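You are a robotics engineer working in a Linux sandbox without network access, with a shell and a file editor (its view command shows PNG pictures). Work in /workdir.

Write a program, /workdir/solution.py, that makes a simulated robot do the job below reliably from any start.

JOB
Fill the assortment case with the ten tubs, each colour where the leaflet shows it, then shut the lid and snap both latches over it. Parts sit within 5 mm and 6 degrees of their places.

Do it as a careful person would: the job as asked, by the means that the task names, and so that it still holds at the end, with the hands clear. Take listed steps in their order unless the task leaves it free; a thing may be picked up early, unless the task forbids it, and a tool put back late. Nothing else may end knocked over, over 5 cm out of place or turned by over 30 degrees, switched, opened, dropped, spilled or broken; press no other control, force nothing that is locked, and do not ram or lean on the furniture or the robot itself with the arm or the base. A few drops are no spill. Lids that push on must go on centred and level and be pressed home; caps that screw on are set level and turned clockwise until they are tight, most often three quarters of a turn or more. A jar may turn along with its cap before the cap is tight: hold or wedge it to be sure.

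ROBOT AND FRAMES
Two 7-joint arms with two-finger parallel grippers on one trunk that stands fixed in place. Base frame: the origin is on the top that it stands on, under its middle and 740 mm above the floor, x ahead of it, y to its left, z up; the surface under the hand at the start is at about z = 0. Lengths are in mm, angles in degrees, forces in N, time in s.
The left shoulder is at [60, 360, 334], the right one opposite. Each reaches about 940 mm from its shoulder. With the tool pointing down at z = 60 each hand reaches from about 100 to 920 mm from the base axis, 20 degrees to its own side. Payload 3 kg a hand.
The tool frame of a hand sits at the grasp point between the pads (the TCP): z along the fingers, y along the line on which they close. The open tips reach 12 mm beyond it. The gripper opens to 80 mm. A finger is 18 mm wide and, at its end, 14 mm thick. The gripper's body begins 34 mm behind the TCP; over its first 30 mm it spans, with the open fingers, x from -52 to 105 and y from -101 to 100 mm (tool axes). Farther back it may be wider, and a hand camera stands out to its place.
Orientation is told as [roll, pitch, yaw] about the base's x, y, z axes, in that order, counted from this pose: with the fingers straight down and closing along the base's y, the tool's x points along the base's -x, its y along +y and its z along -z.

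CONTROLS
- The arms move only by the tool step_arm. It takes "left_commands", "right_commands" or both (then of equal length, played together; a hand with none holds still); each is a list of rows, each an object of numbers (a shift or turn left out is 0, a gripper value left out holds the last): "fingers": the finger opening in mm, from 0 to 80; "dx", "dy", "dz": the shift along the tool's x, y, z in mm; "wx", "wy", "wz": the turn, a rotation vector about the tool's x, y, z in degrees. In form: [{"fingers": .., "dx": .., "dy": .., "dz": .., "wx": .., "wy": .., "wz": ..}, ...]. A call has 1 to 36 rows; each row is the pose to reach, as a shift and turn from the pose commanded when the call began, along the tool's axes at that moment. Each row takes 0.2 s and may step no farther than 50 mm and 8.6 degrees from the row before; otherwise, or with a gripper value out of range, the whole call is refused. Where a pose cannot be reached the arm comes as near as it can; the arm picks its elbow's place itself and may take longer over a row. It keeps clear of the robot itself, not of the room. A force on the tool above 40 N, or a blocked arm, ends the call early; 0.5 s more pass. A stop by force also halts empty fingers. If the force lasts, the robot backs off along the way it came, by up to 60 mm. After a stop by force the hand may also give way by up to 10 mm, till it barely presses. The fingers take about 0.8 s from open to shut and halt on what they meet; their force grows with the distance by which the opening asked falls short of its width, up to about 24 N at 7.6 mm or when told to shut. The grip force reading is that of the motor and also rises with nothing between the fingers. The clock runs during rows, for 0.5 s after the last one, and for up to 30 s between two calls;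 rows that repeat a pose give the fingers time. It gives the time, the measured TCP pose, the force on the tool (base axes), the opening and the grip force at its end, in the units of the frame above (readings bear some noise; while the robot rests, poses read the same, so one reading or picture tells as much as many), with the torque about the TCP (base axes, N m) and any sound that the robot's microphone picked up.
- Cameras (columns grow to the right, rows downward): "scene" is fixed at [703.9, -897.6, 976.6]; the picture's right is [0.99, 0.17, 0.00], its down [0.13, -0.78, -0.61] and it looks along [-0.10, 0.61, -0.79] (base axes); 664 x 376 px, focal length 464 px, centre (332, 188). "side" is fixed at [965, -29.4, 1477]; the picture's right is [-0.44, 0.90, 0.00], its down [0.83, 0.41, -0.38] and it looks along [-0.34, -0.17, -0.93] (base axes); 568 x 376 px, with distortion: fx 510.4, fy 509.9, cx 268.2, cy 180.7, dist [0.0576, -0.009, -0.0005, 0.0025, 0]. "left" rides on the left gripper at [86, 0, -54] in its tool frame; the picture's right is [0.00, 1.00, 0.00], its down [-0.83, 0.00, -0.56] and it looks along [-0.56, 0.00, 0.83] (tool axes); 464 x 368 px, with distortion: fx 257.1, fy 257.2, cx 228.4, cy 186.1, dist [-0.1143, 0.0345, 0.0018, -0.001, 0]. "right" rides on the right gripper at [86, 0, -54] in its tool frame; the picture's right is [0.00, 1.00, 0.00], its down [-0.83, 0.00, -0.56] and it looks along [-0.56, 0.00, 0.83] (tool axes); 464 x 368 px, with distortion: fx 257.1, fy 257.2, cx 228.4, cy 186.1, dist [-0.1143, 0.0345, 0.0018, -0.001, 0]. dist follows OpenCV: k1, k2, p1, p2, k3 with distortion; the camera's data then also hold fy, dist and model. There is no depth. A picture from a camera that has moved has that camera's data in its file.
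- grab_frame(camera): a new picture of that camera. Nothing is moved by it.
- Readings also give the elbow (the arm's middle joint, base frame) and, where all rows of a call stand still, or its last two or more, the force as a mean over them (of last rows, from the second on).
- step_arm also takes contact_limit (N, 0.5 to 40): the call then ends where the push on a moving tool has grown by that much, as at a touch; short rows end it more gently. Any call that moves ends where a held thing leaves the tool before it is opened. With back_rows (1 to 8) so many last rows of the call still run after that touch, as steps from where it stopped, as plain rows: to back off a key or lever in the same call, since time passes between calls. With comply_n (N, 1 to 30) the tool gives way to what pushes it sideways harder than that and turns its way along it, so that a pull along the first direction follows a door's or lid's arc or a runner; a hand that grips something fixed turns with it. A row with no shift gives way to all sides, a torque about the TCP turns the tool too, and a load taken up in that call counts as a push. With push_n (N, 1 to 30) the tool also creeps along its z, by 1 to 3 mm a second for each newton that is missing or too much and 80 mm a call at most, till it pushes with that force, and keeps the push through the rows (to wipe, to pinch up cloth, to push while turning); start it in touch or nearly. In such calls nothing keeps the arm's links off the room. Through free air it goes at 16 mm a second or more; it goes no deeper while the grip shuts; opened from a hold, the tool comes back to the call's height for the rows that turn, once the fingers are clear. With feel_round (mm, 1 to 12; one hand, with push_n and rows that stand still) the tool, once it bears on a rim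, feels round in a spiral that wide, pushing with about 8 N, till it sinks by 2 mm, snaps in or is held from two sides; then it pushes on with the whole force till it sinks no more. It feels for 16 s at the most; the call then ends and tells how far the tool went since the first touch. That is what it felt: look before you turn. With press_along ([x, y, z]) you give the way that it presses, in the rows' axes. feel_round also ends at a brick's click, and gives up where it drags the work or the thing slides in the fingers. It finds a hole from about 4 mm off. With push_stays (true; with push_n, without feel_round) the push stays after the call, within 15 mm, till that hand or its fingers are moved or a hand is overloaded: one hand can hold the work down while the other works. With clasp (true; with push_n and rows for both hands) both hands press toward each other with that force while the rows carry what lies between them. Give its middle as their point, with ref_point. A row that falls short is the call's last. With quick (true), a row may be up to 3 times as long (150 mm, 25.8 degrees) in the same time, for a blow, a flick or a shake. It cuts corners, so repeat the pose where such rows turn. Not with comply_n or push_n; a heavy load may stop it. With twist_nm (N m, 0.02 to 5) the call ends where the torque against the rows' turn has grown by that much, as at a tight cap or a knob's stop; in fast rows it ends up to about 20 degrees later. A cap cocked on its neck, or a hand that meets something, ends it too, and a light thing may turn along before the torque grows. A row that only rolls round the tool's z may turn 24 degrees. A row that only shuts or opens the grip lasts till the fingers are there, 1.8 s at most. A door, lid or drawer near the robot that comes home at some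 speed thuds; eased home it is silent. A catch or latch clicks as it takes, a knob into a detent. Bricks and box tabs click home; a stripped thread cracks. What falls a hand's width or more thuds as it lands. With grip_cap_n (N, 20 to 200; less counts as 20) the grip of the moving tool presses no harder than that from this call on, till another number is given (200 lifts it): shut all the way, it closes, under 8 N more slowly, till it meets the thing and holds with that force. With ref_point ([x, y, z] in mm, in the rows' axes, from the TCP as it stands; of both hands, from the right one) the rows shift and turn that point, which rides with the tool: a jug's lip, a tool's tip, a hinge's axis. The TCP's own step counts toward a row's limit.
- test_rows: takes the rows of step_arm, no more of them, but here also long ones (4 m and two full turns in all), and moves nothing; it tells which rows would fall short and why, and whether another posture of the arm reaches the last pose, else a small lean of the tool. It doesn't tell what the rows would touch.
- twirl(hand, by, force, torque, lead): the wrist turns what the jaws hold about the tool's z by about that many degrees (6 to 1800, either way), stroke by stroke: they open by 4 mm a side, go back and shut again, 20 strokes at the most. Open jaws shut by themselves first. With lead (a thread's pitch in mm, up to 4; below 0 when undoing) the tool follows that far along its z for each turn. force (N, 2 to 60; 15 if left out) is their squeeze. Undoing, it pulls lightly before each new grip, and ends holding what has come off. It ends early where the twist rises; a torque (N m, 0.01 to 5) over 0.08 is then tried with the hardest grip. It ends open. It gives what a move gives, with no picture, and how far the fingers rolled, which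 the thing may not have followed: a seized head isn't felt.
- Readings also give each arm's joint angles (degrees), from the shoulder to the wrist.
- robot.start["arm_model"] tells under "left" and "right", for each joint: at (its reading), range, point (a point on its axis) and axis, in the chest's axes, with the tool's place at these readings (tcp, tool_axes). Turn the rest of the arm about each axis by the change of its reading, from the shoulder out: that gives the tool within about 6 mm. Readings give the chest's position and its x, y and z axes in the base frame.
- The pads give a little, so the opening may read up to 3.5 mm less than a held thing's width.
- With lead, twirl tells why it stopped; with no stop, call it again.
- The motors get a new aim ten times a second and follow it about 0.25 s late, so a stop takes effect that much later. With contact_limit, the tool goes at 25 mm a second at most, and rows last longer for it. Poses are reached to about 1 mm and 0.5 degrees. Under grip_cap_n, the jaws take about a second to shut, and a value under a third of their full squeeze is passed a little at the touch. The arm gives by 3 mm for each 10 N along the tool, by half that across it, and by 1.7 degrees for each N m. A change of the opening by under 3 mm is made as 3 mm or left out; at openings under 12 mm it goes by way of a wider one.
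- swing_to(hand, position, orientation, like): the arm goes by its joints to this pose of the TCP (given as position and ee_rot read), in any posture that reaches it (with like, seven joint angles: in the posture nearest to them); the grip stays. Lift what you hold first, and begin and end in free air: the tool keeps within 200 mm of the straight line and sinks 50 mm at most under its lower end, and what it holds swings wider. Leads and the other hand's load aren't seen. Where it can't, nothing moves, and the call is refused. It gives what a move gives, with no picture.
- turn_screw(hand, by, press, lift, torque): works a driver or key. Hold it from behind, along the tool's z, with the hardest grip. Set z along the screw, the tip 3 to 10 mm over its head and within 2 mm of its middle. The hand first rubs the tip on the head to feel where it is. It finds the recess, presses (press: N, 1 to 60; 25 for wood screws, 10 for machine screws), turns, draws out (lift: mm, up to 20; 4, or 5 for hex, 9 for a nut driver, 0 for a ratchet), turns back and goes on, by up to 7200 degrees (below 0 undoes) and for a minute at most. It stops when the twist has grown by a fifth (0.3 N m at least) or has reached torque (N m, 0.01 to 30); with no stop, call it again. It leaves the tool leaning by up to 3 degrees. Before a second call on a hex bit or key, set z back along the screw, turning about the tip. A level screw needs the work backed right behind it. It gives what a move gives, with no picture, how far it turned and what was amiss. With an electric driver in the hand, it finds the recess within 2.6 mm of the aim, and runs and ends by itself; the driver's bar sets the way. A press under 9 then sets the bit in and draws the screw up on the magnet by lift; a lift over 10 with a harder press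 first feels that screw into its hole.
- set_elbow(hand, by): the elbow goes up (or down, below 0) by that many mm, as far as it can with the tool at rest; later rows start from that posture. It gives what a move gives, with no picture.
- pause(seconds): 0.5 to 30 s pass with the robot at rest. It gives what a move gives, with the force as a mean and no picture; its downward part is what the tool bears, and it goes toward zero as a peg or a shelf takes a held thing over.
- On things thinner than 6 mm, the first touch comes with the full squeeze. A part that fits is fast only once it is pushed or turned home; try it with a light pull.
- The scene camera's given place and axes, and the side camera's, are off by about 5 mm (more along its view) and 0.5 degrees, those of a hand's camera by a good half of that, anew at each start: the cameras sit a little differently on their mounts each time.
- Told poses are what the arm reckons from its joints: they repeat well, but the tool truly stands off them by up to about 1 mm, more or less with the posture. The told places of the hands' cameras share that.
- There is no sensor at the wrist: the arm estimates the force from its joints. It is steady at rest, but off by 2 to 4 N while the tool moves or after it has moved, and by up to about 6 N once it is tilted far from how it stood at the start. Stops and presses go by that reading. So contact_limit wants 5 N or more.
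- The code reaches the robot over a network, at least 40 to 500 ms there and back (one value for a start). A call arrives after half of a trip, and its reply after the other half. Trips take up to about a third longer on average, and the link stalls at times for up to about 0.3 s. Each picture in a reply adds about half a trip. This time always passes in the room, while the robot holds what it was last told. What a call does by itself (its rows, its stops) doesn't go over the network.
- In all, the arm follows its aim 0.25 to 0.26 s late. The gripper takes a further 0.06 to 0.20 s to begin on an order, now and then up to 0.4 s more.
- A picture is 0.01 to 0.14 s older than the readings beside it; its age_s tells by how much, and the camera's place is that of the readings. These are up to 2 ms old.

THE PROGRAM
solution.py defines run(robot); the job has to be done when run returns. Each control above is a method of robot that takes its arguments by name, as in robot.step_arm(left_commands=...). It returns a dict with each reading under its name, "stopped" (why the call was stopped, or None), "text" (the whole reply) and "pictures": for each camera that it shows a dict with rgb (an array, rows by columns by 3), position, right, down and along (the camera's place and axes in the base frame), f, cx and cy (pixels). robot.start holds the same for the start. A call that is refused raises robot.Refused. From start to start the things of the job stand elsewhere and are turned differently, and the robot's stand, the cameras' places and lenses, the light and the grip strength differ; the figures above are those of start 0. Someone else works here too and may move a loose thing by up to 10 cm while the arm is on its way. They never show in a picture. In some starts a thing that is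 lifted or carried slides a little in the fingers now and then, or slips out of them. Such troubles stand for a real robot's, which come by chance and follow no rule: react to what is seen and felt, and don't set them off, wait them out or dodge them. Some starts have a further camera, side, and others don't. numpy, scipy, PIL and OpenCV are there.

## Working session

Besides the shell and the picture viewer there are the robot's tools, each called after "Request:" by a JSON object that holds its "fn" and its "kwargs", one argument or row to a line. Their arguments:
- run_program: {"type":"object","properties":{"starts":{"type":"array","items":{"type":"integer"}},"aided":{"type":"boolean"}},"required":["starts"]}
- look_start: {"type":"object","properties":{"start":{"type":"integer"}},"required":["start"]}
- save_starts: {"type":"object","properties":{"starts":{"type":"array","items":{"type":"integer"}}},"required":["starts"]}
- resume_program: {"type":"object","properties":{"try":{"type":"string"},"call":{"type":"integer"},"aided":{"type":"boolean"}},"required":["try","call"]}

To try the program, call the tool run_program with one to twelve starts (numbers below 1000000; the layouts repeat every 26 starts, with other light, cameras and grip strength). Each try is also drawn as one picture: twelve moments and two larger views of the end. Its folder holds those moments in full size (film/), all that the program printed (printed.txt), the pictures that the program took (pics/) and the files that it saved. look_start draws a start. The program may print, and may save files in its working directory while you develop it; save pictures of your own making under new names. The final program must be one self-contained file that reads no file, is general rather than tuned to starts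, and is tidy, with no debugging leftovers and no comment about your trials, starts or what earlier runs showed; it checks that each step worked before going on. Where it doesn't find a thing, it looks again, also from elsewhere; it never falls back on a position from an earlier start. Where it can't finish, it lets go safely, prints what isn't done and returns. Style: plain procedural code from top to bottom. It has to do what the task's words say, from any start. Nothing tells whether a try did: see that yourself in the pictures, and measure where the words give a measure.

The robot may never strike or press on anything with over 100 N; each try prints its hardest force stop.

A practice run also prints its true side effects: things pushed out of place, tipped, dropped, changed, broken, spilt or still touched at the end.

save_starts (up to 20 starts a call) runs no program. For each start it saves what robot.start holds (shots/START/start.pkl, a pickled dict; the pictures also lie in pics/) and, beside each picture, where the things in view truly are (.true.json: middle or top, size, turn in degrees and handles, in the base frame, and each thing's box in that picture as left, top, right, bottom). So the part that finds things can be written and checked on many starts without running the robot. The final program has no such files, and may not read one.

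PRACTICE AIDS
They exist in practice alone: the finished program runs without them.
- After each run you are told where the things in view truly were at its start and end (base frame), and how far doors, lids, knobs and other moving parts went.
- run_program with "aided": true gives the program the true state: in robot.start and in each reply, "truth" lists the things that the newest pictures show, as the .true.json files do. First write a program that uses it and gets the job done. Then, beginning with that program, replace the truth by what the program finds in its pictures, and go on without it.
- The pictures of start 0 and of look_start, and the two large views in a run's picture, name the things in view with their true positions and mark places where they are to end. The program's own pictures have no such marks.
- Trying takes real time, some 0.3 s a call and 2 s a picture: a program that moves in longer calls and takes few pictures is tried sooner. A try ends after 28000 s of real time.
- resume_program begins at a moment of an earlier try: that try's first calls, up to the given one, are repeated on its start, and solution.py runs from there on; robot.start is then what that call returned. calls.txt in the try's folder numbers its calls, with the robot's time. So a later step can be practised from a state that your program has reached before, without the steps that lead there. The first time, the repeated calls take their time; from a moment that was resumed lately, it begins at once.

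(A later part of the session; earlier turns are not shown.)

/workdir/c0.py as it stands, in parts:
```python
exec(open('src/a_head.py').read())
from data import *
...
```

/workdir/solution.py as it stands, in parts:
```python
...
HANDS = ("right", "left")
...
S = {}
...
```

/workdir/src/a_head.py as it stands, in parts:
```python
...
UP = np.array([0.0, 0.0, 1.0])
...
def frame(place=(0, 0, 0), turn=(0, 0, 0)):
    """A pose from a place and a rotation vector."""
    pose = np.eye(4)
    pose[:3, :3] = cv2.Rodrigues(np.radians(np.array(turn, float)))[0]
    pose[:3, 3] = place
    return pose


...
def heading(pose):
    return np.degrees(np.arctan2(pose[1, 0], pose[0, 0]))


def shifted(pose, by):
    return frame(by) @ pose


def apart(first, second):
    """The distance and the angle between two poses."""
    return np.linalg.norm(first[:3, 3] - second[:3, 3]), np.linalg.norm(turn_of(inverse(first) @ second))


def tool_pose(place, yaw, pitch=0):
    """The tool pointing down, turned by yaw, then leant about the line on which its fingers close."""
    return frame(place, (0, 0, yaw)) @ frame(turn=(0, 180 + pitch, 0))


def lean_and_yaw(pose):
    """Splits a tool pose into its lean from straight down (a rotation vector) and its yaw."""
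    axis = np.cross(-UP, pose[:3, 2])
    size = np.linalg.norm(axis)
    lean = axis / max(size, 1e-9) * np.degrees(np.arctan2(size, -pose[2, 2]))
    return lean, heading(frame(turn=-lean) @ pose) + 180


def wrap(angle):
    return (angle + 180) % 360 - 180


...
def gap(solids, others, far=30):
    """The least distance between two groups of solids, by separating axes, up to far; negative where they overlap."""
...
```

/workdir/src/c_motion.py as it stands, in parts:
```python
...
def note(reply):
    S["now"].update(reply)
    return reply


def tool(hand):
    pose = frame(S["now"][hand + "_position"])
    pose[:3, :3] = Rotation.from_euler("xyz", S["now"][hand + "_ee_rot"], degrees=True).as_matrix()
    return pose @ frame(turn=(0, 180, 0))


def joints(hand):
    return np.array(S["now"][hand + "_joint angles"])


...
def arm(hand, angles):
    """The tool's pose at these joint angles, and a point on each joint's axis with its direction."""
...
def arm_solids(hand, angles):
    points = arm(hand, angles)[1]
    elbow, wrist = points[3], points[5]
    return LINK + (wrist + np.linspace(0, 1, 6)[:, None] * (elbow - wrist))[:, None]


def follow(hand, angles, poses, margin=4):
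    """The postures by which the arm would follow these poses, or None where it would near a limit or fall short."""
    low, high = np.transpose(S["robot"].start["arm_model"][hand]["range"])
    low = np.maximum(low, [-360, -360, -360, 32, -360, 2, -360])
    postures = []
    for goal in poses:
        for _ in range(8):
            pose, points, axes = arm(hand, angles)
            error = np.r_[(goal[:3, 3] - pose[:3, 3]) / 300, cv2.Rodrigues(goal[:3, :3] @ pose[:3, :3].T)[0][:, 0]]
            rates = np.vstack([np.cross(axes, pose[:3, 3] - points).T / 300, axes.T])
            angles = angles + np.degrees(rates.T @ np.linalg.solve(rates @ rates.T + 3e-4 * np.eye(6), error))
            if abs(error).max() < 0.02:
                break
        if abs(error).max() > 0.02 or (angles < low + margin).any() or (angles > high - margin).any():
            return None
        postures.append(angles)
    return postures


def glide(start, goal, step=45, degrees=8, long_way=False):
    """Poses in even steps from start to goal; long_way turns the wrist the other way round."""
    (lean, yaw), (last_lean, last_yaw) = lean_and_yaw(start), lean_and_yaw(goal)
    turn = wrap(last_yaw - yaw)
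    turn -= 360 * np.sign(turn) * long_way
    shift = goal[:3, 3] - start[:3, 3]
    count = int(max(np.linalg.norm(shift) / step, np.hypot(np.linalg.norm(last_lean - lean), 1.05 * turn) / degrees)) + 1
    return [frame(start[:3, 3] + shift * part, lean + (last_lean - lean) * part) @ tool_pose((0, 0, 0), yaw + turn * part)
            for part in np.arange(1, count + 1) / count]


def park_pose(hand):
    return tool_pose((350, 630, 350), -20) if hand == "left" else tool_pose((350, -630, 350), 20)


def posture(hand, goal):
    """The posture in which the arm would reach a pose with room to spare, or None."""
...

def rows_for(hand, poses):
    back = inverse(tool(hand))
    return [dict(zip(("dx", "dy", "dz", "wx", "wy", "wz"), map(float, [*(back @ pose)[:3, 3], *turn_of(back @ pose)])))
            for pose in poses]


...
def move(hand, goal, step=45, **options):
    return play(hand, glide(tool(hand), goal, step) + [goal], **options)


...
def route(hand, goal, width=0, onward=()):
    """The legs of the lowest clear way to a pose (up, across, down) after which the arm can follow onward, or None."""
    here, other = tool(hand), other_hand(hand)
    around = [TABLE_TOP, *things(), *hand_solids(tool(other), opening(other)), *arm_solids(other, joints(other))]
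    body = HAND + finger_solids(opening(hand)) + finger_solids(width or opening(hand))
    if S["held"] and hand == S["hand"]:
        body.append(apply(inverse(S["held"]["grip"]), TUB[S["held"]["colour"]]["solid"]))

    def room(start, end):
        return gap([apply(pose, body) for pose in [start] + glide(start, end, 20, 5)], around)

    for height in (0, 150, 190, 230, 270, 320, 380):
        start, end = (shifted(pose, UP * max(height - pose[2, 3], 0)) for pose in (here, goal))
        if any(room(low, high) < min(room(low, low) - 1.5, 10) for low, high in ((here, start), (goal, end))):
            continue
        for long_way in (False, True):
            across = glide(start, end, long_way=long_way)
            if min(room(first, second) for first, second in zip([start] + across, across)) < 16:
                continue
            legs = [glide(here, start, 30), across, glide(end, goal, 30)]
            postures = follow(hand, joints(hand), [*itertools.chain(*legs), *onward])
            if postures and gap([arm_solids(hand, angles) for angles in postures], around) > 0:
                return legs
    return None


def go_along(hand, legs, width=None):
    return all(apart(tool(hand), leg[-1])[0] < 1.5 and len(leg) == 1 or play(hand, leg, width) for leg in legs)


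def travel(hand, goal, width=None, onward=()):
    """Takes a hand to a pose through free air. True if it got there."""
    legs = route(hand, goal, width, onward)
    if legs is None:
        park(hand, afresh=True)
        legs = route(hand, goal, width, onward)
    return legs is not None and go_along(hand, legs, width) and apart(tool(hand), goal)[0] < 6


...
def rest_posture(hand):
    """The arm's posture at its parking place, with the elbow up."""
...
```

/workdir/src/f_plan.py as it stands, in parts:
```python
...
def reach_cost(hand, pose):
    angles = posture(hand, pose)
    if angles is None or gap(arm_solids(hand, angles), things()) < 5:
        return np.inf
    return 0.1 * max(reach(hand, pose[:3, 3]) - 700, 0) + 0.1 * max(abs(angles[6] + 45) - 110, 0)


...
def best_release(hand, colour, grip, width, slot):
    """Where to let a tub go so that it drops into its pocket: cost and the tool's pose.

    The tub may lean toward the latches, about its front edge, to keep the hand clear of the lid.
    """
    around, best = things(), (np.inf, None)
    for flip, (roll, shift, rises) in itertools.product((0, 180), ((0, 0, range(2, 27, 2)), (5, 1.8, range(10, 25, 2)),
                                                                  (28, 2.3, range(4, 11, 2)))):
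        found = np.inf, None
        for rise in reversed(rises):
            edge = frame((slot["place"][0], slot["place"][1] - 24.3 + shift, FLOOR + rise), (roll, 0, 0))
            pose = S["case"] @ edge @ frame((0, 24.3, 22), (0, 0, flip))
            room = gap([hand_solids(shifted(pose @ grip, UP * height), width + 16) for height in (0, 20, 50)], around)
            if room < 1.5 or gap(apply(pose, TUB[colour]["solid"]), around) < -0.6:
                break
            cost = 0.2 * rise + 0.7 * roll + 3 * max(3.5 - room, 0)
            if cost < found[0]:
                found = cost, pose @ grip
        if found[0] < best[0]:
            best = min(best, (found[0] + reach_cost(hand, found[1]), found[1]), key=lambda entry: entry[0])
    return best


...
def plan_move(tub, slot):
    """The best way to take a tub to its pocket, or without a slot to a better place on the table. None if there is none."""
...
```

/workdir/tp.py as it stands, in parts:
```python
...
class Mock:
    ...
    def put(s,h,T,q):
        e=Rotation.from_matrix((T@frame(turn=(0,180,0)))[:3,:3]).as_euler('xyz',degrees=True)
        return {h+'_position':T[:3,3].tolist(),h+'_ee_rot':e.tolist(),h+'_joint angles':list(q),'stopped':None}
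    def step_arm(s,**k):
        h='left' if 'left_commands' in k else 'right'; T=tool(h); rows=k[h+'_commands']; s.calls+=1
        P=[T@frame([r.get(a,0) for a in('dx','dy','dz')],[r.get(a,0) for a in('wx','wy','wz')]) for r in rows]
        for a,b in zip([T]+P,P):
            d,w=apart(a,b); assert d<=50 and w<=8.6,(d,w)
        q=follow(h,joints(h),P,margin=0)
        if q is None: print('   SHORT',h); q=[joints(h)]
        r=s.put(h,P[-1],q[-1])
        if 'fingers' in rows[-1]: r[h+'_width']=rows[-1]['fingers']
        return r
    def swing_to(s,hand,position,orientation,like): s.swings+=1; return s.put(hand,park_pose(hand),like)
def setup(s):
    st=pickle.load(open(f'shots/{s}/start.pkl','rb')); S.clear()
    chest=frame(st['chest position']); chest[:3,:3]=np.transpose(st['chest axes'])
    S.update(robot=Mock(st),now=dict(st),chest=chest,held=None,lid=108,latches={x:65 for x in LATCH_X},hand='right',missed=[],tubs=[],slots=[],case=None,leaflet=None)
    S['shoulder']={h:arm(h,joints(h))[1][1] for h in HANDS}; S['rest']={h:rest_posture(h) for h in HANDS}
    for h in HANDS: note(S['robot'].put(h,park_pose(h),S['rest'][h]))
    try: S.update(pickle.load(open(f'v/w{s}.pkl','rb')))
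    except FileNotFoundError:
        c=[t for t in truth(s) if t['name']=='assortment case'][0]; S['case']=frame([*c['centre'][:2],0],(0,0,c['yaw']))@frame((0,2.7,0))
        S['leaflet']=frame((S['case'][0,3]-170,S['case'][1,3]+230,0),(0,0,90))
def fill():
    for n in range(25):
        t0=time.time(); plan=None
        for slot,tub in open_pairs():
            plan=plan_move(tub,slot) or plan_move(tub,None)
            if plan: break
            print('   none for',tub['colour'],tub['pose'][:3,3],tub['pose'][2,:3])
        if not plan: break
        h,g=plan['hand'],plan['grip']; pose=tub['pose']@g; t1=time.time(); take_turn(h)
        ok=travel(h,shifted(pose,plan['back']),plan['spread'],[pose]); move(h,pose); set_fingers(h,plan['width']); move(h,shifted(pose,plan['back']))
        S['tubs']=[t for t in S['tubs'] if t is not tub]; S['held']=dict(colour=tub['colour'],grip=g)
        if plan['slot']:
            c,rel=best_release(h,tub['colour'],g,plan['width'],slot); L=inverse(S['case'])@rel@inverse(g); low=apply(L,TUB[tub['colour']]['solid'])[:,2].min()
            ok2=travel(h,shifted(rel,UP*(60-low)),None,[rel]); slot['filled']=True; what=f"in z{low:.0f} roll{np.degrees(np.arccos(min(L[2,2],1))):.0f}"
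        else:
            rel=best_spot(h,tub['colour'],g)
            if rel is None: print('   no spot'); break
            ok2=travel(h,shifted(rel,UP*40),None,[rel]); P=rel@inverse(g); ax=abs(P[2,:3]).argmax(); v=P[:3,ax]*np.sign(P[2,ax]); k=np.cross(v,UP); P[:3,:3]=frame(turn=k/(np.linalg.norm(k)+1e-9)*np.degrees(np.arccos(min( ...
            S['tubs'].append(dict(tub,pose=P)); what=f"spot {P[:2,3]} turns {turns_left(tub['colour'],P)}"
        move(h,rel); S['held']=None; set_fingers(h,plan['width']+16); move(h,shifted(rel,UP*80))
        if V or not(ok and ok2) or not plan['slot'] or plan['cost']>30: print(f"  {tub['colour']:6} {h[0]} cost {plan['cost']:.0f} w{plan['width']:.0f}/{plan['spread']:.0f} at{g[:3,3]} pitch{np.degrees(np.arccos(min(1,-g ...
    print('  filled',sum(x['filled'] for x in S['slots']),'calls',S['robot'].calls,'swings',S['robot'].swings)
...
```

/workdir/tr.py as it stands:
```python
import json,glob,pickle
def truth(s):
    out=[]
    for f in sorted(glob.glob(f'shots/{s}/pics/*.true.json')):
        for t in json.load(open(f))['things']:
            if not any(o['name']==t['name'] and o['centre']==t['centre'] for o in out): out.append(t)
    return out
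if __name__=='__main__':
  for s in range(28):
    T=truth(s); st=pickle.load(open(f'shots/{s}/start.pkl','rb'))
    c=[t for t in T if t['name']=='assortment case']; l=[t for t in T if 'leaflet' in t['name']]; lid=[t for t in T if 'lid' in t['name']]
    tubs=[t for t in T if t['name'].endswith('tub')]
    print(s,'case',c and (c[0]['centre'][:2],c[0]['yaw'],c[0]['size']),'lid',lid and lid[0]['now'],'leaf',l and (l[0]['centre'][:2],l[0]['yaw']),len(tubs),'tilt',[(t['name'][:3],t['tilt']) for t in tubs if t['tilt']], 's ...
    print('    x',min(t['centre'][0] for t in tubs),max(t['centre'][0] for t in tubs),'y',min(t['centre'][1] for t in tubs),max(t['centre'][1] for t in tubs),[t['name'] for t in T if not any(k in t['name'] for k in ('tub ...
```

```bash
cd /workdir && python3 - <<'EOF'
p='src/f_plan.py'; s=open(p).read()
s=s.replace("cost = 0.5 * rise + 0.3 * roll + 3 * max(4 - room, 0)","cost = 0.2 * rise + 0.7 * roll + 3 * max(3.5 - room, 0)")
open(p,'w').write(s)
EOF
(python3 tp.py [2,3,6,7,8,9] > v/p1.txt &  python3 tp.py [11,12,14,15,17,19] > v/p2.txt; wait); cat v/p1.txt v/p2.txt | cut -c1-170
```

```text
2
  red    r cost 4 w40/56 at[ 0.  0. 17.] pitch10 lean10 spot [ 320.  -580.6] turns 0 True True t2.8+0.2
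  red    r cost 4 w40/56 at[ 0.  0. 17.] pitch10 lean10 spot [ 320.  -580.6] turns 0 True True t3.5+0.1
  red    r cost 4 w40/56 at[ 0.  0. 17.] pitch10 lean10 spot [ 320.  -580.6] turns 0 True True t3.6+0.1
  red    r cost 4 w40/56 at[ 0.  0. 17.] pitch10 lean10 spot [ 320.  -580.6] turns 0 True True t3.3+0.1
   SHORT right
   SHORT right
  red    r cost 4 w40/56 at[ 0.  0. 17.] pitch10 lean10 spot [ 320.  -580.6] turns 0 True True t3.7+0.3
  red    r cost 4 w40/56 at[ 0.  0. 17.] pitch10 lean10 spot [ 320.  -580.6] turns 0 True True t3.5+0.1
  red    r cost 4 w40/56 at[ 0.  0. 17.] pitch10 lean10 spot [ 320.  -580.6] turns 0 True True t3.3+0.1
  red    r cost 4 w40/56 at[ 0.  0. 17.] pitch10 lean10 spot [ 320.  -580.6] turns 0 True True t3.7+0.1
  red    r cost 4 w40/56 at[ 0.  0. 17.] pitch10 lean10 spot [ 320.  -580.6] turns 0 True True t3.7+0.1
  red    r cost 4 w40/56 at[ 0.  0. 17.] pitch10 lean10 spot [ 320.  -580.6] turns 0 True True t3.6+0.1
  red    r cost 4 w40/56 at[ 0.  0. 17.] pitch10 lean10 spot [ 320.  -580.6] turns 0 True True t3.9+0.1
  red    r cost 4 w40/56 at[ 0.  0. 17.] pitch10 lean10 spot [ 320.  -580.6] turns 0 True True t4.1+0.1
  red    r cost 4 w40/56 at[ 0.  0. 17.] pitch10 lean10 spot [ 320.  -580.6] turns 0 True True t4.5+0.2
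  red    r cost 4 w40/56 at[ 0.  0. 17.] pitch10 lean10 spot [ 320.  -580.6] turns 0 True True t4.2+0.1
  red    r cost 4 w40/56 at[ 0.  0. 17.] pitch10 lean10 spot [ 320.  -580.6] turns 0 True True t3.8+0.1
  red    r cost 4 w40/56 at[ 0.  0. 17.] pitch10 lean10 spot [ 320.  -580.6] turns 0 True True t3.7+0.1
  red    r cost 4 w40/56 at[ 0.  0. 17.] pitch10 lean10 spot [ 320.  -580.6] turns 0 True True t3.5+0.1
  red    r cost 4 w40/56 at[ 0.  0. 17.] pitch10 lean10 spot [ 320.  -580.6] turns 0 True True t3.4+0.1
  red    r cost 4 w40/56 at[ 0.  0. 17.] pitch10 lean10 spot [ 320.  -580.6] turns 0 True True t3.5+0.1
  red    r cost 4 w40/56 at[ 0.  0. 17.] pitch10 lean10 spot [ 320.  -580.6] turns 0 True True t3.4+0.1
  red    r cost 4 w40/56 at[ 0.  0. 17.] pitch10 lean10 spot [ 320.  -580.6] turns 0 True True t3.4+0.1
  red    r cost 4 w40/56 at[ 0.  0. 17.] pitch10 lean10 spot [ 320.  -580.6] turns 0 True True t3.3+0.1
  filled 3 calls 207 swings 1
3
  orange r cost 0 w55/71 at[ 0.  0. 17.] pitch0 lean0 spot [ 350. -730.] turns 0 True True t1.6+0.4
  orange r cost 0 w55/71 at[ 0.  0. 17.] pitch0 lean0 spot [ 350. -730.] turns 0 True True t1.6+0.1
  orange r cost 0 w55/71 at[ 0.  0. 17.] pitch0 lean0 spot [ 350. -730.] turns 0 True True t1.6+0.1
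  orange r cost 0 w55/71 at[ 0.  0. 17.] pitch0 lean0 spot [ 350. -730.] turns 0 True True t1.7+0.1
  orange r cost 0 w55/71 at[ 0.  0. 17.] pitch0 lean0 spot [ 350. -730.] turns 0 True True t1.6+0.1
  orange r cost 0 w55/71 at[ 0.  0. 17.] pitch0 lean0 spot [ 350. -730.] turns 0 True True t1.6+0.1
  orange r cost 0 w55/71 at[ 0.  0. 17.] pitch0 lean0 spot [ 350. -730.] turns 0 True True t1.7+0.1
  orange r cost 0 w55/71 at[ 0.  0. 17.] pitch0 lean0 spot [ 350. -730.] turns 0 True True t1.7+0.1
  orange r cost 0 w55/71 at[ 0.  0. 17.] pitch0 lean0 spot [ 350. -730.] turns 0 True True t1.7+0.1
  orange r cost 0 w55/71 at[ 0.  0. 17.] pitch0 lean0 spot [ 350. -730.] turns 0 True True t1.6+0.1
  orange r cost 0 w55/71 at[ 0.  0. 17.] pitch0 lean0 spot [ 350. -730.] turns 0 True True t1.6+0.1
  orange r cost 0 w55/71 at[ 0.  0. 17.] pitch0 lean0 spot [ 350. -730.] turns 0 True True t1.7+0.1
  orange r cost 0 w55/71 at[ 0.  0. 17.] pitch0 lean0 spot [ 350. -730.] turns 0 True True t1.6+0.1
  orange r cost 0 w55/71 at[ 0.  0. 17.] pitch0 lean0 spot [ 350. -730.] turns 0 True True t1.6+0.1
  orange r cost 0 w55/71 at[ 0.  0. 17.] pitch0 lean0 spot [ 350. -730.] turns 0 True True t1.6+0.1
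  orange r cost 0 w55/71 at[ 0.  0. 17.] pitch0 lean0 spot [ 350. -730.] turns 0 True True t1.5+0.1
  orange r cost 0 w55/71 at[ 0.  0. 17.] pitch0 lean0 spot [ 350. -730.] turns 0 True True t1.5+0.1
  orange r cost 0 w55/71 at[ 0.  0. 17.] pitch0 lean0 spot [ 350. -730.] turns 0 True True t1.8+0.1
  orange r cost 0 w55/71 at[ 0.  0. 17.] pitch0 lean0 spot [ 350. -730.] turns 0 True True t1.7+0.1
  orange r cost 0 w55/71 at[ 0.  0. 17.] pitch0 lean0 spot [ 350. -730.] turns 0 True True t1.8+0.1
  orange r cost 0 w55/71 at[ 0.  0. 17.] pitch0 lean0 spot [ 350. -730.] turns 0 True True t1.8+0.1
  orange r cost 0 w55/71 at[ 0.  0. 17.] pitch0 lean0 spot [ 350. -730.] turns 0 True True t1.8+0.1
  orange r cost 0 w55/71 at[ 0.  0. 17.] pitch0 lean0 spot [ 350. -730.] turns 0 True True t1.8+0.1
  orange r cost 0 w55/71 at[ 0.  0. 17.] pitch0 lean0 spot [ 350. -730.] turns 0 True True t1.7+0.1
  orange r cost 0 w55/71 at[ 0.  0. 17.] pitch0 lean0 spot [ 350. -730.] turns 0 True True t1.5+0.1
  filled 0 calls 200 swings 0
6
  filled 10 calls 101 swings 1
7
  red    r cost 15 w40/56 at[ 0. 10. 17.] pitch38 lean21 spot [ 345.9 -451.5] turns 0 True True t2.9+0.2
  red    r cost 6 w40/56 at[ 0.  0. 17.] pitch20 lean20 spot [ 350. -460.] turns 0 True True t4.1+0.1
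  red    r cost 6 w40/56 at[ 0.  0. 17.] pitch20 lean20 spot [ 350. -460.] turns 0 True True t4.0+0.1
  red    r cost 6 w40/56 at[ 0.  0. 17.] pitch20 lean20 spot [ 350. -460.] turns 0 True True t4.2+0.1
  red    r cost 6 w40/56 at[ 0.  0. 17.] pitch20 lean20 spot [ 350. -460.] turns 0 True True t4.0+0.1
  red    r cost 6 w40/56 at[ 0.  0. 17.] pitch20 lean20 spot [ 350. -460.] turns 0 True True t3.6+0.1
  red    r cost 6 w40/56 at[ 0.  0. 17.] pitch20 lean20 spot [ 350. -460.] turns 0 True True t4.1+0.1
  red    r cost 6 w40/56 at[ 0.  0. 17.] pitch20 lean20 spot [ 350. -460.] turns 0 True True t3.8+0.1
  red    r cost 6 w40/56 at[ 0.  0. 17.] pitch20 lean20 spot [ 350. -460.] turns 0 True True t3.8+0.1
  red    r cost 6 w40/56 at[ 0.  0. 17.] pitch20 lean20 spot [ 350. -460.] turns 0 True True t4.0+0.1
  red    r cost 6 w40/56 at[ 0.  0. 17.] pitch20 lean20 spot [ 350. -460.] turns 0 True True t4.1+0.1
  red    r cost 6 w40/56 at[ 0.  0. 17.] pitch20 lean20 spot [ 350. -460.] turns 0 True True t3.6+0.1
  red    r cost 6 w40/56 at[ 0.  0. 17.] pitch20 lean20 spot [ 350. -460.] turns 0 True True t3.6+0.1
  red    r cost 6 w40/56 at[ 0.  0. 17.] pitch20 lean20 spot [ 350. -460.] turns 0 True True t3.4+0.1
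  red    r cost 6 w40/56 at[ 0.  0. 17.] pitch20 lean20 spot [ 350. -460.] turns 0 True True t3.5+0.1
  red    r cost 6 w40/56 at[ 0.  0. 17.] pitch20 lean20 spot [ 350. -460.] turns 0 True True t3.4+0.1
  red    r cost 6 w40/56 at[ 0.  0. 17.] pitch20 lean20 spot [ 350. -460.] turns 0 True True t3.6+0.1
  red    r cost 6 w40/56 at[ 0.  0. 17.] pitch20 lean20 spot [ 350. -460.] turns 0 True True t3.7+0.1
  red    r cost 6 w40/56 at[ 0.  0. 17.] pitch20 lean20 spot [ 350. -460.] turns 0 True True t4.1+0.1
  red    r cost 6 w40/56 at[ 0.  0. 17.] pitch20 lean20 spot [ 350. -460.] turns 0 True True t3.8+0.1
  red    r cost 6 w40/56 at[ 0.  0. 17.] pitch20 lean20 spot [ 350. -460.] turns 0 True True t4.1+0.1
  red    r cost 6 w40/56 at[ 0.  0. 17.] pitch20 lean20 spot [ 350. -460.] turns 0 True True t3.9+0.1
  filled 3 calls 208 swings 0
8
  filled 9 calls 92 swings 1
9
  orange r cost 0 w55/71 at[ 0.  0. 17.] pitch0 lean2 spot [ 320. -700.] turns 0 True True t1.2+0.1
  orange r cost 0 w55/71 at[ 0.  0. 17.] pitch0 lean0 spot [ 320. -700.] turns 0 True True t1.3+0.1
  orange r cost 0 w55/71 at[ 0.  0. 17.] pitch0 lean0 spot [ 320. -700.] turns 0 True True t1.4+0.1
  orange r cost 0 w55/71 at[ 0.  0. 17.] pitch0 lean0 spot [ 320. -700.] turns 0 True True t1.4+0.1
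  orange r cost 0 w55/71 at[ 0.  0. 17.] pitch0 lean0 spot [ 320. -700.] turns 0 True True t1.4+0.1
  orange r cost 0 w55/71 at[ 0.  0. 17.] pitch0 lean0 spot [ 320. -700.] turns 0 True True t1.8+0.1
  orange r cost 0 w55/71 at[ 0.  0. 17.] pitch0 lean0 spot [ 320. -700.] turns 0 True True t1.6+0.1
  orange r cost 0 w55/71 at[ 0.  0. 17.] pitch0 lean0 spot [ 320. -700.] turns 0 True True t1.5+0.1
  orange r cost 0 w55/71 at[ 0.  0. 17.] pitch0 lean0 spot [ 320. -700.] turns 0 True True t1.7+0.1
  orange r cost 0 w55/71 at[ 0.  0. 17.] pitch0 lean0 spot [ 320. -700.] turns 0 True True t1.6+0.1
  orange r cost 0 w55/71 at[ 0.  0. 17.] pitch0 lean0 spot [ 320. -700.] turns 0 True True t1.7+0.1
  orange r cost 0 w55/71 at[ 0.  0. 17.] pitch0 lean0 spot [ 320. -700.] turns 0 True True t1.5+0.1
  orange r cost 0 w55/71 at[ 0.  0. 17.] pitch0 lean0 spot [ 320. -700.] turns 0 True True t1.5+0.1
  orange r cost 0 w55/71 at[ 0.  0. 17.] pitch0 lean0 spot [ 320. -700.] turns 0 True True t1.5+0.1
  orange r cost 0 w55/71 at[ 0.  0. 17.] pitch0 lean0 spot [ 320. -700.] turns 0 True True t1.5+0.1
  orange r cost 0 w55/71 at[ 0.  0. 17.] pitch0 lean0 spot [ 320. -700.] turns 0 True True t1.8+0.1
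  orange r cost 0 w55/71 at[ 0.  0. 17.] pitch0 lean0 spot [ 320. -700.] turns 0 True True t1.5+0.1
  orange r cost 0 w55/71 at[ 0.  0. 17.] pitch0 lean0 spot [ 320. -700.] turns 0 True True t1.5+0.1
  orange r cost 0 w55/71 at[ 0.  0. 17.] pitch0 lean0 spot [ 320. -700.] turns 0 True True t1.6+0.1
  orange r cost 0 w55/71 at[ 0.  0. 17.] pitch0 lean0 spot [ 320. -700.] turns 0 True True t1.5+0.1
  orange r cost 0 w55/71 at[ 0.  0. 17.] pitch0 lean0 spot [ 320. -700.] turns 0 True True t1.5+0.1
  orange r cost 0 w55/71 at[ 0.  0. 17.] pitch0 lean0 spot [ 320. -700.] turns 0 True True t1.6+0.1
  orange r cost 0 w55/71 at[ 0.  0. 17.] pitch0 lean0 spot [ 320. -700.] turns 0 True True t1.8+0.1
  orange r cost 0 w55/71 at[ 0.  0. 17.] pitch0 lean0 spot [ 320. -700.] turns 0 True True t1.5+0.1
  orange r cost 0 w55/71 at[ 0.  0. 17.] pitch0 lean0 spot [ 320. -700.] turns 0 True True t1.6+0.1
  filled 0 calls 200 swings 0
11
  green  r cost 21 w55/71 at[-15.   0.   0.] pitch52 lean34 spot [ 663.5 -665.8] turns 0 True True t0.7+0.2
  green  l cost 68 w44/60 at[-15.   0.   0.] pitch90 lean10 spot [500.5 110.1] turns 1 True True t1.3+0.1
  green  l cost 20 w55/71 at[-15.   0.   0.] pitch70 lean20 spot [496.2 123.8] turns 0 True True t0.6+0.1
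  filled 10 calls 128 swings 3
12
  green  r cost 11 w55/71 at[ 0.  0. 17.] pitch46 lean14 spot [ 349.8 -460.6] turns 0 True True t2.6+0.2
  filled 10 calls 106 swings 1
14
  orange r cost 32 w55/71 at[10.  0. 23.] pitch10 lean10 in z16 roll28 True True t1.4+0.1
   none for blue [423.2 -71.4  28.1] [-0.5 -0.   0.9]
   none for blue [423.2 -71.4  28.1] [-0.5 -0.   0.9]
   none for blue [423.2 -71.4  28.1] [-0.5 -0.   0.9]
   none for blue [423.2 -71.4  28.1] [-0.5 -0.   0.9]
  filled 9 calls 86 swings 0
15
  white  l cost 14 w55/71 at[ 0.  0. 17.] pitch38 lean40 spot [410.2 260.6] turns 0 True True t3.5+0.2
  green  r cost 20 w55/71 at[-15.   0.   0.] pitch52 lean34 spot [ 343.8 -447.3] turns 0 True True t0.7+0.2
  filled 10 calls 125 swings 1
17
  orange r cost 3 w55/71 at[ 0.  0. 17.] pitch0 lean1 spot [ 350. -670.] turns 0 True True t1.5+0.3
  orange r cost 1 w55/71 at[ 0.  0. 17.] pitch0 lean0 spot [ 350. -670.] turns 0 True True t1.5+0.2
  orange r cost 1 w55/71 at[ 0.  0. 17.] pitch0 lean0 spot [ 350. -670.] turns 0 True True t1.6+0.2
  orange r cost 1 w55/71 at[ 0.  0. 17.] pitch0 lean0 spot [ 350. -670.] turns 0 True True t1.5+0.2
  orange r cost 1 w55/71 at[ 0.  0. 17.] pitch0 lean0 spot [ 350. -670.] turns 0 True True t1.5+0.2
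  orange r cost 1 w55/71 at[ 0.  0. 17.] pitch0 lean0 spot [ 350. -670.] turns 0 True True t1.6+0.2
  orange r cost 1 w55/71 at[ 0.  0. 17.] pitch0 lean0 spot [ 350. -670.] turns 0 True True t1.7+0.2
  orange r cost 1 w55/71 at[ 0.  0. 17.] pitch0 lean0 spot [ 350. -670.] turns 0 True True t1.6+0.2
  orange r cost 1 w55/71 at[ 0.  0. 17.] pitch0 lean0 spot [ 350. -670.] turns 0 True True t1.6+0.2
  orange r cost 1 w55/71 at[ 0.  0. 17.] pitch0 lean0 spot [ 350. -670.] turns 0 True True t1.6+0.1
  orange r cost 1 w55/71 at[ 0.  0. 17.] pitch0 lean0 spot [ 350. -670.] turns 0 True True t1.5+0.2
  orange r cost 1 w55/71 at[ 0.  0. 17.] pitch0 lean0 spot [ 350. -670.] turns 0 True True t1.7+0.2
  orange r cost 1 w55/71 at[ 0.  0. 17.] pitch0 lean0 spot [ 350. -670.] turns 0 True True t1.8+0.2
  orange r cost 1 w55/71 at[ 0.  0. 17.] pitch0 lean0 spot [ 350. -670.] turns 0 True True t1.8+0.2
  orange r cost 1 w55/71 at[ 0.  0. 17.] pitch0 lean0 spot [ 350. -670.] turns 0 True True t1.8+0.2
  orange r cost 1 w55/71 at[ 0.  0. 17.] pitch0 lean0 spot [ 350. -670.] turns 0 True True t1.7+0.2
  orange r cost 1 w55/71 at[ 0.  0. 17.] pitch0 lean0 spot [ 350. -670.] turns 0 True True t1.8+0.2
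  orange r cost 1 w55/71 at[ 0.  0. 17.] pitch0 lean0 spot [ 350. -670.] turns 0 True True t1.7+0.2
  orange r cost 1 w55/71 at[ 0.  0. 17.] pitch0 lean0 spot [ 350. -670.] turns 0 True True t1.5+0.2
  orange r cost 1 w55/71 at[ 0.  0. 17.] pitch0 lean0 spot [ 350. -670.] turns 0 True True t1.5+0.2
  orange r cost 1 w55/71 at[ 0.  0. 17.] pitch0 lean0 spot [ 350. -670.] turns 0 True True t1.4+0.2
  orange r cost 1 w55/71 at[ 0.  0. 17.] pitch0 lean0 spot [ 350. -670.] turns 0 True True t1.5+0.2
  orange r cost 1 w55/71 at[ 0.  0. 17.] pitch0 lean0 spot [ 350. -670.] turns 0 True True t1.3+0.2
  orange r cost 1 w55/71 at[ 0.  0. 17.] pitch0 lean0 spot [ 350. -670.] turns 0 True True t1.6+0.2
  orange r cost 1 w55/71 at[ 0.  0. 17.] pitch0 lean0 spot [ 350. -670.] turns 0 True True t1.4+0.2
  filled 0 calls 200 swings 0
19
  orange r cost 1 w55/71 at[ 0.  0. 17.] pitch0 lean12 spot [ 350. -700.] turns 0 True True t1.8+0.4
  orange r cost 0 w55/71 at[ 0.  0. 17.] pitch0 lean0 spot [ 350. -700.] turns 0 True True t1.5+0.2
  orange r cost 0 w55/71 at[ 0.  0. 17.] pitch0 lean0 spot [ 350. -700.] turns 0 True True t1.4+0.2
  orange r cost 0 w55/71 at[ 0.  0. 17.] pitch0 lean0 spot [ 350. -700.] turns 0 True True t1.5+0.2
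  orange r cost 0 w55/71 at[ 0.  0. 17.] pitch0 lean0 spot [ 350. -700.] turns 0 True True t1.5+0.2
  orange r cost 0 w55/71 at[ 0.  0. 17.] pitch0 lean0 spot [ 350. -700.] turns 0 True True t1.5+0.2
  orange r cost 0 w55/71 at[ 0.  0. 17.] pitch0 lean0 spot [ 350. -700.] turns 0 True True t1.6+0.2
  orange r cost 0 w55/71 at[ 0.  0. 17.] pitch0 lean0 spot [ 350. -700.] turns 0 True True t1.6+0.2
  orange r cost 0 w55/71 at[ 0.  0. 17.] pitch0 lean0 spot [ 350. -700.] turns 0 True True t1.4+0.2
  orange r cost 0 w55/71 at[ 0.  0. 17.] pitch0 lean0 spot [ 350. -700.] turns 0 True True t1.6+0.2
  orange r cost 0 w55/71 at[ 0.  0. 17.] pitch0 lean0 spot [ 350. -700.] turns 0 True True t1.6+0.2
  orange r cost 0 w55/71 at[ 0.  0. 17.] pitch0 lean0 spot [ 350. -700.] turns 0 True True t1.6+0.2
  orange r cost 0 w55/71 at[ 0.  0. 17.] pitch0 lean0 spot [ 350. -700.] turns 0 True True t1.5+0.2
  orange r cost 0 w55/71 at[ 0.  0. 17.] pitch0 lean0 spot [ 350. -700.] turns 0 True True t1.6+0.2
  orange r cost 0 w55/71 at[ 0.  0. 17.] pitch0 lean0 spot [ 350. -700.] turns 0 True True t1.5+0.2
  orange r cost 0 w55/71 at[ 0.  0. 17.] pitch0 lean0 spot [ 350. -700.] turns 0 True True t1.4+0.2
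  orange r cost 0 w55/71 at[ 0.  0. 17.] pitch0 lean0 spot [ 350. -700.] turns 0 True True t1.3+0.2
  orange r cost 0 w55/71 at[ 0.  0. 17.] pitch0 lean0 spot [ 350. -700.] turns 0 True True t1.6+0.2
  orange r cost 0 w55/71 at[ 0.  0. 17.] pitch0 lean0 spot [ 350. -700.] turns 0 True True t1.6+0.2
  orange r cost 0 w55/71 at[ 0.  0. 17.] pitch0 lean0 spot [ 350. -700.] turns 0 True True t1.4+0.2
  orange r cost 0 w55/71 at[ 0.  0. 17.] pitch0 lean0 spot [ 350. -700.] turns 0 True True t1.4+0.2
  orange r cost 0 w55/71 at[ 0.  0. 17.] pitch0 lean0 spot [ 350. -700.] turns 0 True True t1.5+0.2
  orange r cost 0 w55/71 at[ 0.  0. 17.] pitch0 lean0 spot [ 350. -700.] turns 0 True True t1.4+0.2
  orange r cost 0 w55/71 at[ 0.  0. 17.] pitch0 lean0 spot [ 350. -700.] turns 0 True True t1.4+0.2
  orange r cost 0 w55/71 at[ 0.  0. 17.] pitch0 lean0 spot [ 350. -700.] turns 0 True True t1.4+0.2
  filled 0 calls 200 swings 0
```

```bash
cd /workdir && python3 - <<'EOF'
s=open('tp.py').read()
s=s.replace("            plan=plan_move(tub,slot) or plan_move(tub,None)","            plan=plan_move(tub,slot) or tub['moves']<2 and plan_move(tub,None)")
s=s.replace("S['tubs'].append(dict(tub,pose=P))","S['tubs'].append(dict(tub,pose=P,moves=tub['moves']+1))")
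s=s.replace("            print('   none for',tub['colour'],tub['pose'][:3,3],tub['pose'][2,:3])\n","            if id(tub) not in said: said.add(id(tub)); print('   none for',tub['colour'],tub['pose'][:3,3],tub['pose'][2,:3],slot['place'])\n").replace("def fill():\n","def fill():\n    said=set()\n")
open('tp.py','w').write(s)
EOF
cat > t1.py <<'EOF'
from tp import *
import tp
setup(3); print(S['robot'].start['arm_model']['right']['range'], S['rest'], S['shoulder'])
def trace(hand,goal,lw):
    angles=S['rest'][hand]
    for g in glide(park_pose(hand),goal,40,8,lw):
        for _ in range(8):
            pose, points, axes = arm(hand, angles)
            error = np.r_[(g[:3, 3] - pose[:3, 3]) / 300, cv2.Rodrigues(g[:3, :3] @ pose[:3, :3].T)[0][:, 0]]
            rates = np.vstack([np.cross(axes, pose[:3, 3] - points).T / 300, axes.T])
            angles = angles + np.degrees(rates.T @ np.linalg.solve(rates @ rates.T + 3e-4 * np.eye(6), error))
    return angles,round(abs(error).max(),3)
for s in (3,9,17,19,2,7):
    setup(s); print(s,round(heading(S['case'])))
    for flip in (0,180):
        if s in(2,7): g=S['case']@tool_pose((102.5,28,68),90,10) if flip==0 else S['case']@tool_pose((102.5,28,68),-90,-38)
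        else: g=S['case']@frame((-82,6,12),(28,0,0))@tool_pose((0,24.3,45),flip)
        for h in HANDS: print('  ',flip,h,*trace(h,g,False),*trace(h,g,True),posture(h,g) is not None)
EOF
python3 t1.py
```

```text
[[-164.0, 164.0], [-99.0, 99.0], [-164.0, 164.0], [6.0, 174.0], [-164.0, 164.0], [-33.0, 179.0], [-209.0, 119.0]] {'right': array([-24.9, -28.7, -16.4, 143.6,  -8.7,  64.4, -55.6]), 'left': array([  5.7, -38.1, -42.6, 142.3, -26.4,  69.8, -40.5])} {'right': array([  60.1, -360.1,  334.1]), 'left': array([ 59.9, 359.9, 334.1])}
3 -36
   0 right [ 26.4  18.7   5.4 140.6 120.3  10.3 -51.6] 0.0 [ 167.6  -26.7 -151.9  156.3  -17.8  -22.1 -295.5] 0.0 False
   0 left [ 47.8  46.4  12.7  90.7 -40.4  62.3  46.9] 0.0 [-72.7 -74.3 115.6  90.6  41.7  62.9 362.1] 0.0 False
   180 right [  90.7   31.7  -56.3  145.5  115.6   33.5 -210.1] 0.0 [  0.1  22.7  29.9 136.8 131.2   2.6 110.7] 0.0 False
   180 left [ 33.8  50.9  31.   89.4 -54.2  69.6 232.7] 0.0 [  61.8   45.5   -4.5   91.8  -27.1   57.3 -139.8] 0.0 False
9 -68
   0 right [ 59.2  21.2 -23.5 137.  174.6   3.5 -67.3] 0.0 [  30.    23.     7.5  160.2   18.4  -31.7 -273.9] 0.0 False
   0 left [ 49.2  36.3   9.1 110.1 -54.2  41.8  32.3] 0.0 [-62.4 -66.7 119.  110.9  46.1  37.5 329.7] 0.0 False
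   180 right [ 73.8  30.1 -44.3 159.6 -24.2 -32.5 -49.4] 0.0 [ 42.5  19.3 -11.9 137.4 192.8   3.9  87.3] 0.0 False
   180 left [ 23.1  44.5  39.3 108.3 -73.4  56.4 219.7] 0.0 [  70.9   36.5  -14.1  112.   -36.6   33.6 -157.2] 0.0 False
17 1
   0 right [ 30.7  14.7   0.9 147.8  85.2  23.5 -50.5] 0.0 [ 132.   -42.8 -127.2  150.5  -64.6    5.3 -299.3] 0.0 False
   0 left [ 49.8  46.3  10.5  88.8 -22.7  72.   71.4] 0.0 [  75.1   47.8  -20.6   89.6    0.8   68.8 -302.3] 0.0 False
   180 right [  84.7   24.   -52.4  147.8   94.1   40.8 -230.6] 0.0 [ -0.5  17.1  31.8 148.3  79.3  15.7 131.5] 0.0 False
   180 left [  63.6   45.8   -6.5   89.4  -10.2   69.5 -115.7] 0.0 [ 38.3  49.2  25.2  88.  -33.4  75.7 257.2] 0.0 False
19 -47
   0 right [ 34.2  16.8  -1.4 142.3 141.4   8.6 -60.8] 0.0 [ 172.9  -24.9 -150.4  162.     0.1  -29.5 -296.1] 0.0 False
   0 left [ 42.9  44.4  20.5  96.5 -49.9  60.   45.4] 0.0 [-64.4 -78.3 110.9  96.5  50.1  60.1 349.9] 0.0 False
   180 right [ 155.3  -33.  -127.9  160.5   25.6  -31.6 -142.2] 0.0 [  7.   19.2  21.3 139.  158.4   4.1  94.1] 0.0 False
   180 left [ 27.   52.   41.4  95.  -65.4  70.3 231.1] 0.0 [  59.8   42.     0.5   97.9  -35.3   53.  -141.7] 0.0 False
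2 -175
   0 right [-19.3   5.8  41.7 166.2  41.6   8.5  66. ] 0.0 [  87.2   11.2  -59.   162.4   68.8   20.  -312.8] 0.0 False
   0 left [ 54.3  49.9  12.5  82.2 -15.6  59.  -12.6] 0.0 [-79.1 -65.4 127.1  79.9  47.3  69.2 316.5] 0.0 False
   180 right [  17.5    7.3   -9.1  159.8   77.8   40.1 -159.6] 0.0 [-43.1  11.   50.1 160.6  71.1  31.5 203.6] 0.0 False
   180 left [ 68.8  77.8  -5.9  29.8  -6.2 108.5 160.5] 0.094 [  69.4   86.7  -11.3   13.6   -1.7  114.  -201.3] 0.055 False
7 176
   0 right [ -8.    9.2  36.  162.7  34.    5.5  87.8] 0.0 [  91.6   16.6  -56.3  157.2   73.8   22.1 -299.9] 0.0 False
   0 left [ 55.3  42.7   6.6  94.7 -12.7  51.9 -25. ] 0.0 [ 34.5  48.2  31.8  93.3 -34.9  57.6 347.3] 0.0 False
   180 right [  41.2    9.5  -22.5  157.3   95.    38.1 -156.6] 0.0 [-27.2  12.5  44.6 157.1  90.5  26.6 202.7] 0.0 False
   180 left [ 50.4  65.3  27.1  58.4 -38.8  98.5 164.3] 0.0 [  64.5   61.7    1.6   59.9  -18.5   92.9 -203.7] 0.0 False
```

```bash
cd /workdir && python3 - <<'EOF'
p='src/c_motion.py'; s=open(p).read()
i=s.index('def follow('); j=s.index('def glide(')
s=s[:i]+'''def solve(hand, angles, goal, margin, free=np.ones(7)):
    """The posture that the arm comes to on its way to a pose, or None where it would near a limit or fall short."""
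    low, high = np.transpose(S["robot"].start["arm_model"][hand]["range"])
    low, high = np.maximum(low, [-360, -360, -110, 32, -360, 2, -360]), np.minimum(high, [360, 360, 110, 360, 360, 360, 360])
    for _ in range(12):
        pose, points, axes = arm(hand, angles)
        error = np.r_[(goal[:3, 3] - pose[:3, 3]) / 300, cv2.Rodrigues(goal[:3, :3] @ pose[:3, :3].T)[0][:, 0]]
        rates = np.vstack([np.cross(axes, pose[:3, 3] - points).T / 300, axes.T]) * free
        step = np.degrees(rates.T @ np.linalg.solve(rates @ rates.T + 3e-4 * np.eye(6), error))
        angles = angles + step * min(1, 30 / (abs(step).max() + 1e-6))
        if abs(error).max() < 0.02:
            return angles if (angles > low + margin).all() and (angles < high - margin).all() else None
    return None


def follow(hand, angles, poses):
    """The postures by which the arm would follow these poses, beginning with its first, or None."""
    chain = [angles]
    for pose in poses:
        chain.append(solve(hand, chain[-1], pose, 4))
        if chain[-1] is None:
            return None
    return chain


def postures(hand, goal):
    """The postures in which the arm reaches a pose with room to spare: with the elbow up, then swung to either side."""
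    wrist, side = goal[:2, 3] - 200 * goal[:2, 2] - S["shoulder"][hand][:2], 1 if hand == "right" else -1
    outward = np.degrees(np.arctan2(wrist[1], wrist[0]))
    roll = wrap(side * (outward - lean_and_yaw(goal)[1]) + 45) - 45
    for swing in (0, -35, 35, -65, 65) if np.linalg.norm(wrist) < 840 else ():
        guess = np.array([side * outward - 0.8 * swing, 30, swing, 110, -swing, 50, roll])
        angles = solve(hand, guess, goal, 12, np.arange(7) != 2)
        if angles is not None:
            yield angles


def posture(hand, goal):
    return next(postures(hand, goal), None)


'''+s[j:]
i=s.index('def park_pose('); j=s.index('def rows_for(')
s=s[:i]+s[j:]
s=s.replace('''            postures = follow(hand, joints(hand), [*itertools.chain(*legs), *onward])
            if postures and gap([arm_solids(hand, angles) for angles in postures], around) > 0:
''','''            chain = follow(hand, joints(hand), [*itertools.chain(*legs), *onward])
            if chain and gap([arm_solids(hand, angles) for angles in chain[1:]], around) > 0:
''')
s=s.replace("start, end = (shifted(pose, UP * max(height - pose[2, 3], 0)) for pose in (here, goal))","start, end = raised(here, height), raised(goal, height)")
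i=s.index('def travel(')
s=s[:i]+'''def swing_over(hand, goal, onward):
    """Brings the arm high over a pose by its joints, in a posture from which it can go down to it and onward."""
    high = raised(goal, 320)
    for angles in postures(hand, goal):
        chain = follow(hand, angles, glide(goal, high))
        if not chain or not follow(hand, angles, onward):
            continue
        near = tool_pose(high[:3, 3], lean_and_yaw(tool(hand))[1])
        if not go_along(hand, route(hand, near) or [glide(tool(hand), raised(tool(hand), 350), 30)]) or tool(hand)[2, 3] < 300:
            return
        turn = Rotation.from_matrix((high @ frame(turn=(0, 180, 0)))[:3, :3]).as_euler("xyz", degrees=True)
        try:
            note(S["robot"].swing_to(hand=hand, position=high[:3, 3].tolist(), orientation=turn.tolist(), like=chain[-1].tolist()))
            return
        except S["robot"].Refused:
            continue


def travel(hand, goal, width=None, onward=()):
    """Takes a hand to a pose through free air. True if it got there."""
    legs = route(hand, goal, width, onward)
    if legs is None:
        swing_over(hand, goal, onward)
        legs = route(hand, goal, width, onward)
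    return legs is not None and go_along(hand, legs, width) and apart(tool(hand), goal)[0] < 6


def park(hand):
    goal = tool_pose((430, 630, 350), 0) if hand == "left" else tool_pose((430, -700, 350), 0)
    return apart(tool(hand), goal)[0] < 10 or travel(hand, goal)


def take_turn(hand):
    if hand != S["hand"]:
        park(S["hand"])
    S["hand"] = hand
'''
open(p,'w').write(s)
p='src/a_head.py'; s=open(p).read()
s=s.replace('''def apart(''','''def raised(pose, height):
    return shifted(pose, UP * max(height - pose[2, 3], 0))


def apart(''')
open(p,'w').write(s)
p='src/f_plan.py'; s=open(p).read()
s=s.replace("+ 0.1 * max(abs(angles[6] + 45) - 110, 0)","+ 0.1 * max(abs(angles[6] + 45) - 110, 0) + 0.1 * abs(angles[2])")
open(p,'w').write(s)
s=open('tp.py').read()
s=s.replace("q=follow(h,joints(h),P,margin=0)","q=follow(h,joints(h),P)")
s=s.replace("return s.put(hand,park_pose(hand),like)","T=arm(hand,like)[0]; assert np.linalg.norm(T[:3,3]-position)<3; return s.put(hand,T,like)")
s=s.replace("""; S['rest']={h:rest_posture(h) for h in HANDS}
    for h in HANDS: note(S['robot'].put(h,park_pose(h),S['rest'][h]))""","""
    for h in HANDS[::-1]: move(h,raised(tool(h),380)); assert park(h)""")
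open('tp.py','w').write(s)
EOF
(python3 tp.py [2,3,6,7,8,9,0] > v/p1.txt 2>&1 &  python3 tp.py [11,12,14,15,17,19,4] > v/p2.txt 2>&1; wait); cat v/p1.txt v/p2.txt | cut -c1-150 | head -90
```

```text
2
   SHORT right
   SHORT right
   SHORT right
  red    r cost 13 w40/56 at[ 0. 10. 17.] pitch10 lean10 in z8 roll0 True False t2.2+0.9
   SHORT right
  filled 10 calls 107 swings 1
3
  filled 10 calls 115 swings 1
6
  filled 10 calls 105 swings 0
7
  red    r cost 15 w40/56 at[ 0. 10. 17.] pitch38 lean21 spot [ 353.1 -451.1] turns 0 True True t2.9+0.2
  green  l cost 20 w55/71 at[-21.   0.   0.] pitch60 lean26 spot [520.2  53.5] turns 0 True True t0.6+0.1
   SHORT right
  green  r cost 23 w40/56 at[ 0.  0. 17.] pitch38 lean21 in z30 roll0 True False t1.6+0.7
   SHORT right
  filled 10 calls 125 swings 1
8
  filled 9 calls 96 swings 0
9
   SHORT right
   SHORT right
   SHORT right
  orange r cost 28 w55/71 at[ 0.  0. 23.] pitch10 lean12 in z16 roll28 True False t1.2+0.6
   SHORT right
  filled 10 calls 111 swings 3
0
  filled 10 calls 99 swings 1
11
  green  r cost 20 w55/71 at[-15.   0.   0.] pitch70 lean16 spot [ 663.6 -665.8] turns 0 True True t0.7+0.2
  green  l cost 23 w55/71 at[-21.   0.   0.] pitch60 lean26 spot [494.5 129.8] turns 0 True True t0.7+0.2
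  filled 10 calls 123 swings 0
12
  green  r cost 11 w55/71 at[ 0.  0. 17.] pitch46 lean14 spot [ 349.8 -460.6] turns 0 True True t2.8+0.3
  filled 10 calls 115 swings 1
14
  orange r cost 32 w55/71 at[10.  0. 23.] pitch10 lean10 in z16 roll28 True True t1.4+0.1
   SHORT right
   SHORT right
   SHORT right
  blue   r cost 9 w55/71 at[ 0.  0. 17.] pitch38 lean9 spot [ 290.  -579.4] turns 0 True False t2.5+1.0
   SHORT right
   SHORT right
  filled 10 calls 112 swings 1
15
   SHORT right
  green  r cost 20 w55/71 at[-15.   0.   0.] pitch52 lean34 spot [ 354.6 -446.7] turns 0 True True t0.6+0.1
  filled 10 calls 118 swings 1
17
  blue   l cost 2 w55/71 at[ 0.  0. 17.] pitch0 lean1 spot [ 290. -310.] turns 0 True True t2.3+0.3
  green  l cost 2 w55/71 at[ 0.  0. 17.] pitch0 lean2 spot [500. 140.] turns 0 True True t2.1+0.1
  filled 10 calls 132 swings 0
19
   SHORT right
   SHORT right
  orange r cost 30 w55/71 at[ 0.  0. 23.] pitch0 lean12 in z14 roll28 True False t1.7+0.7
   SHORT right
   SHORT right
   SHORT right
   SHORT right
  blue   r cost 15 w40/56 at[ 0.  0. 17.] pitch20 lean18 in z30 roll0 True False t1.4+0.7
  filled 10 calls 105 swings 2
4
   none for white [469.4 165.7  34.1] [-0. -0.  1.] [ 82. -28.]
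   SHORT right
   SHORT right
   SHORT right
  red    r cost 20 w55/71 at[-15.   0.   0.] pitch70 lean15 spot [ 304.3 -579.7] turns 0 True False t1.8+0.7
   SHORT right
  filled 10 calls 111 swings 1
```

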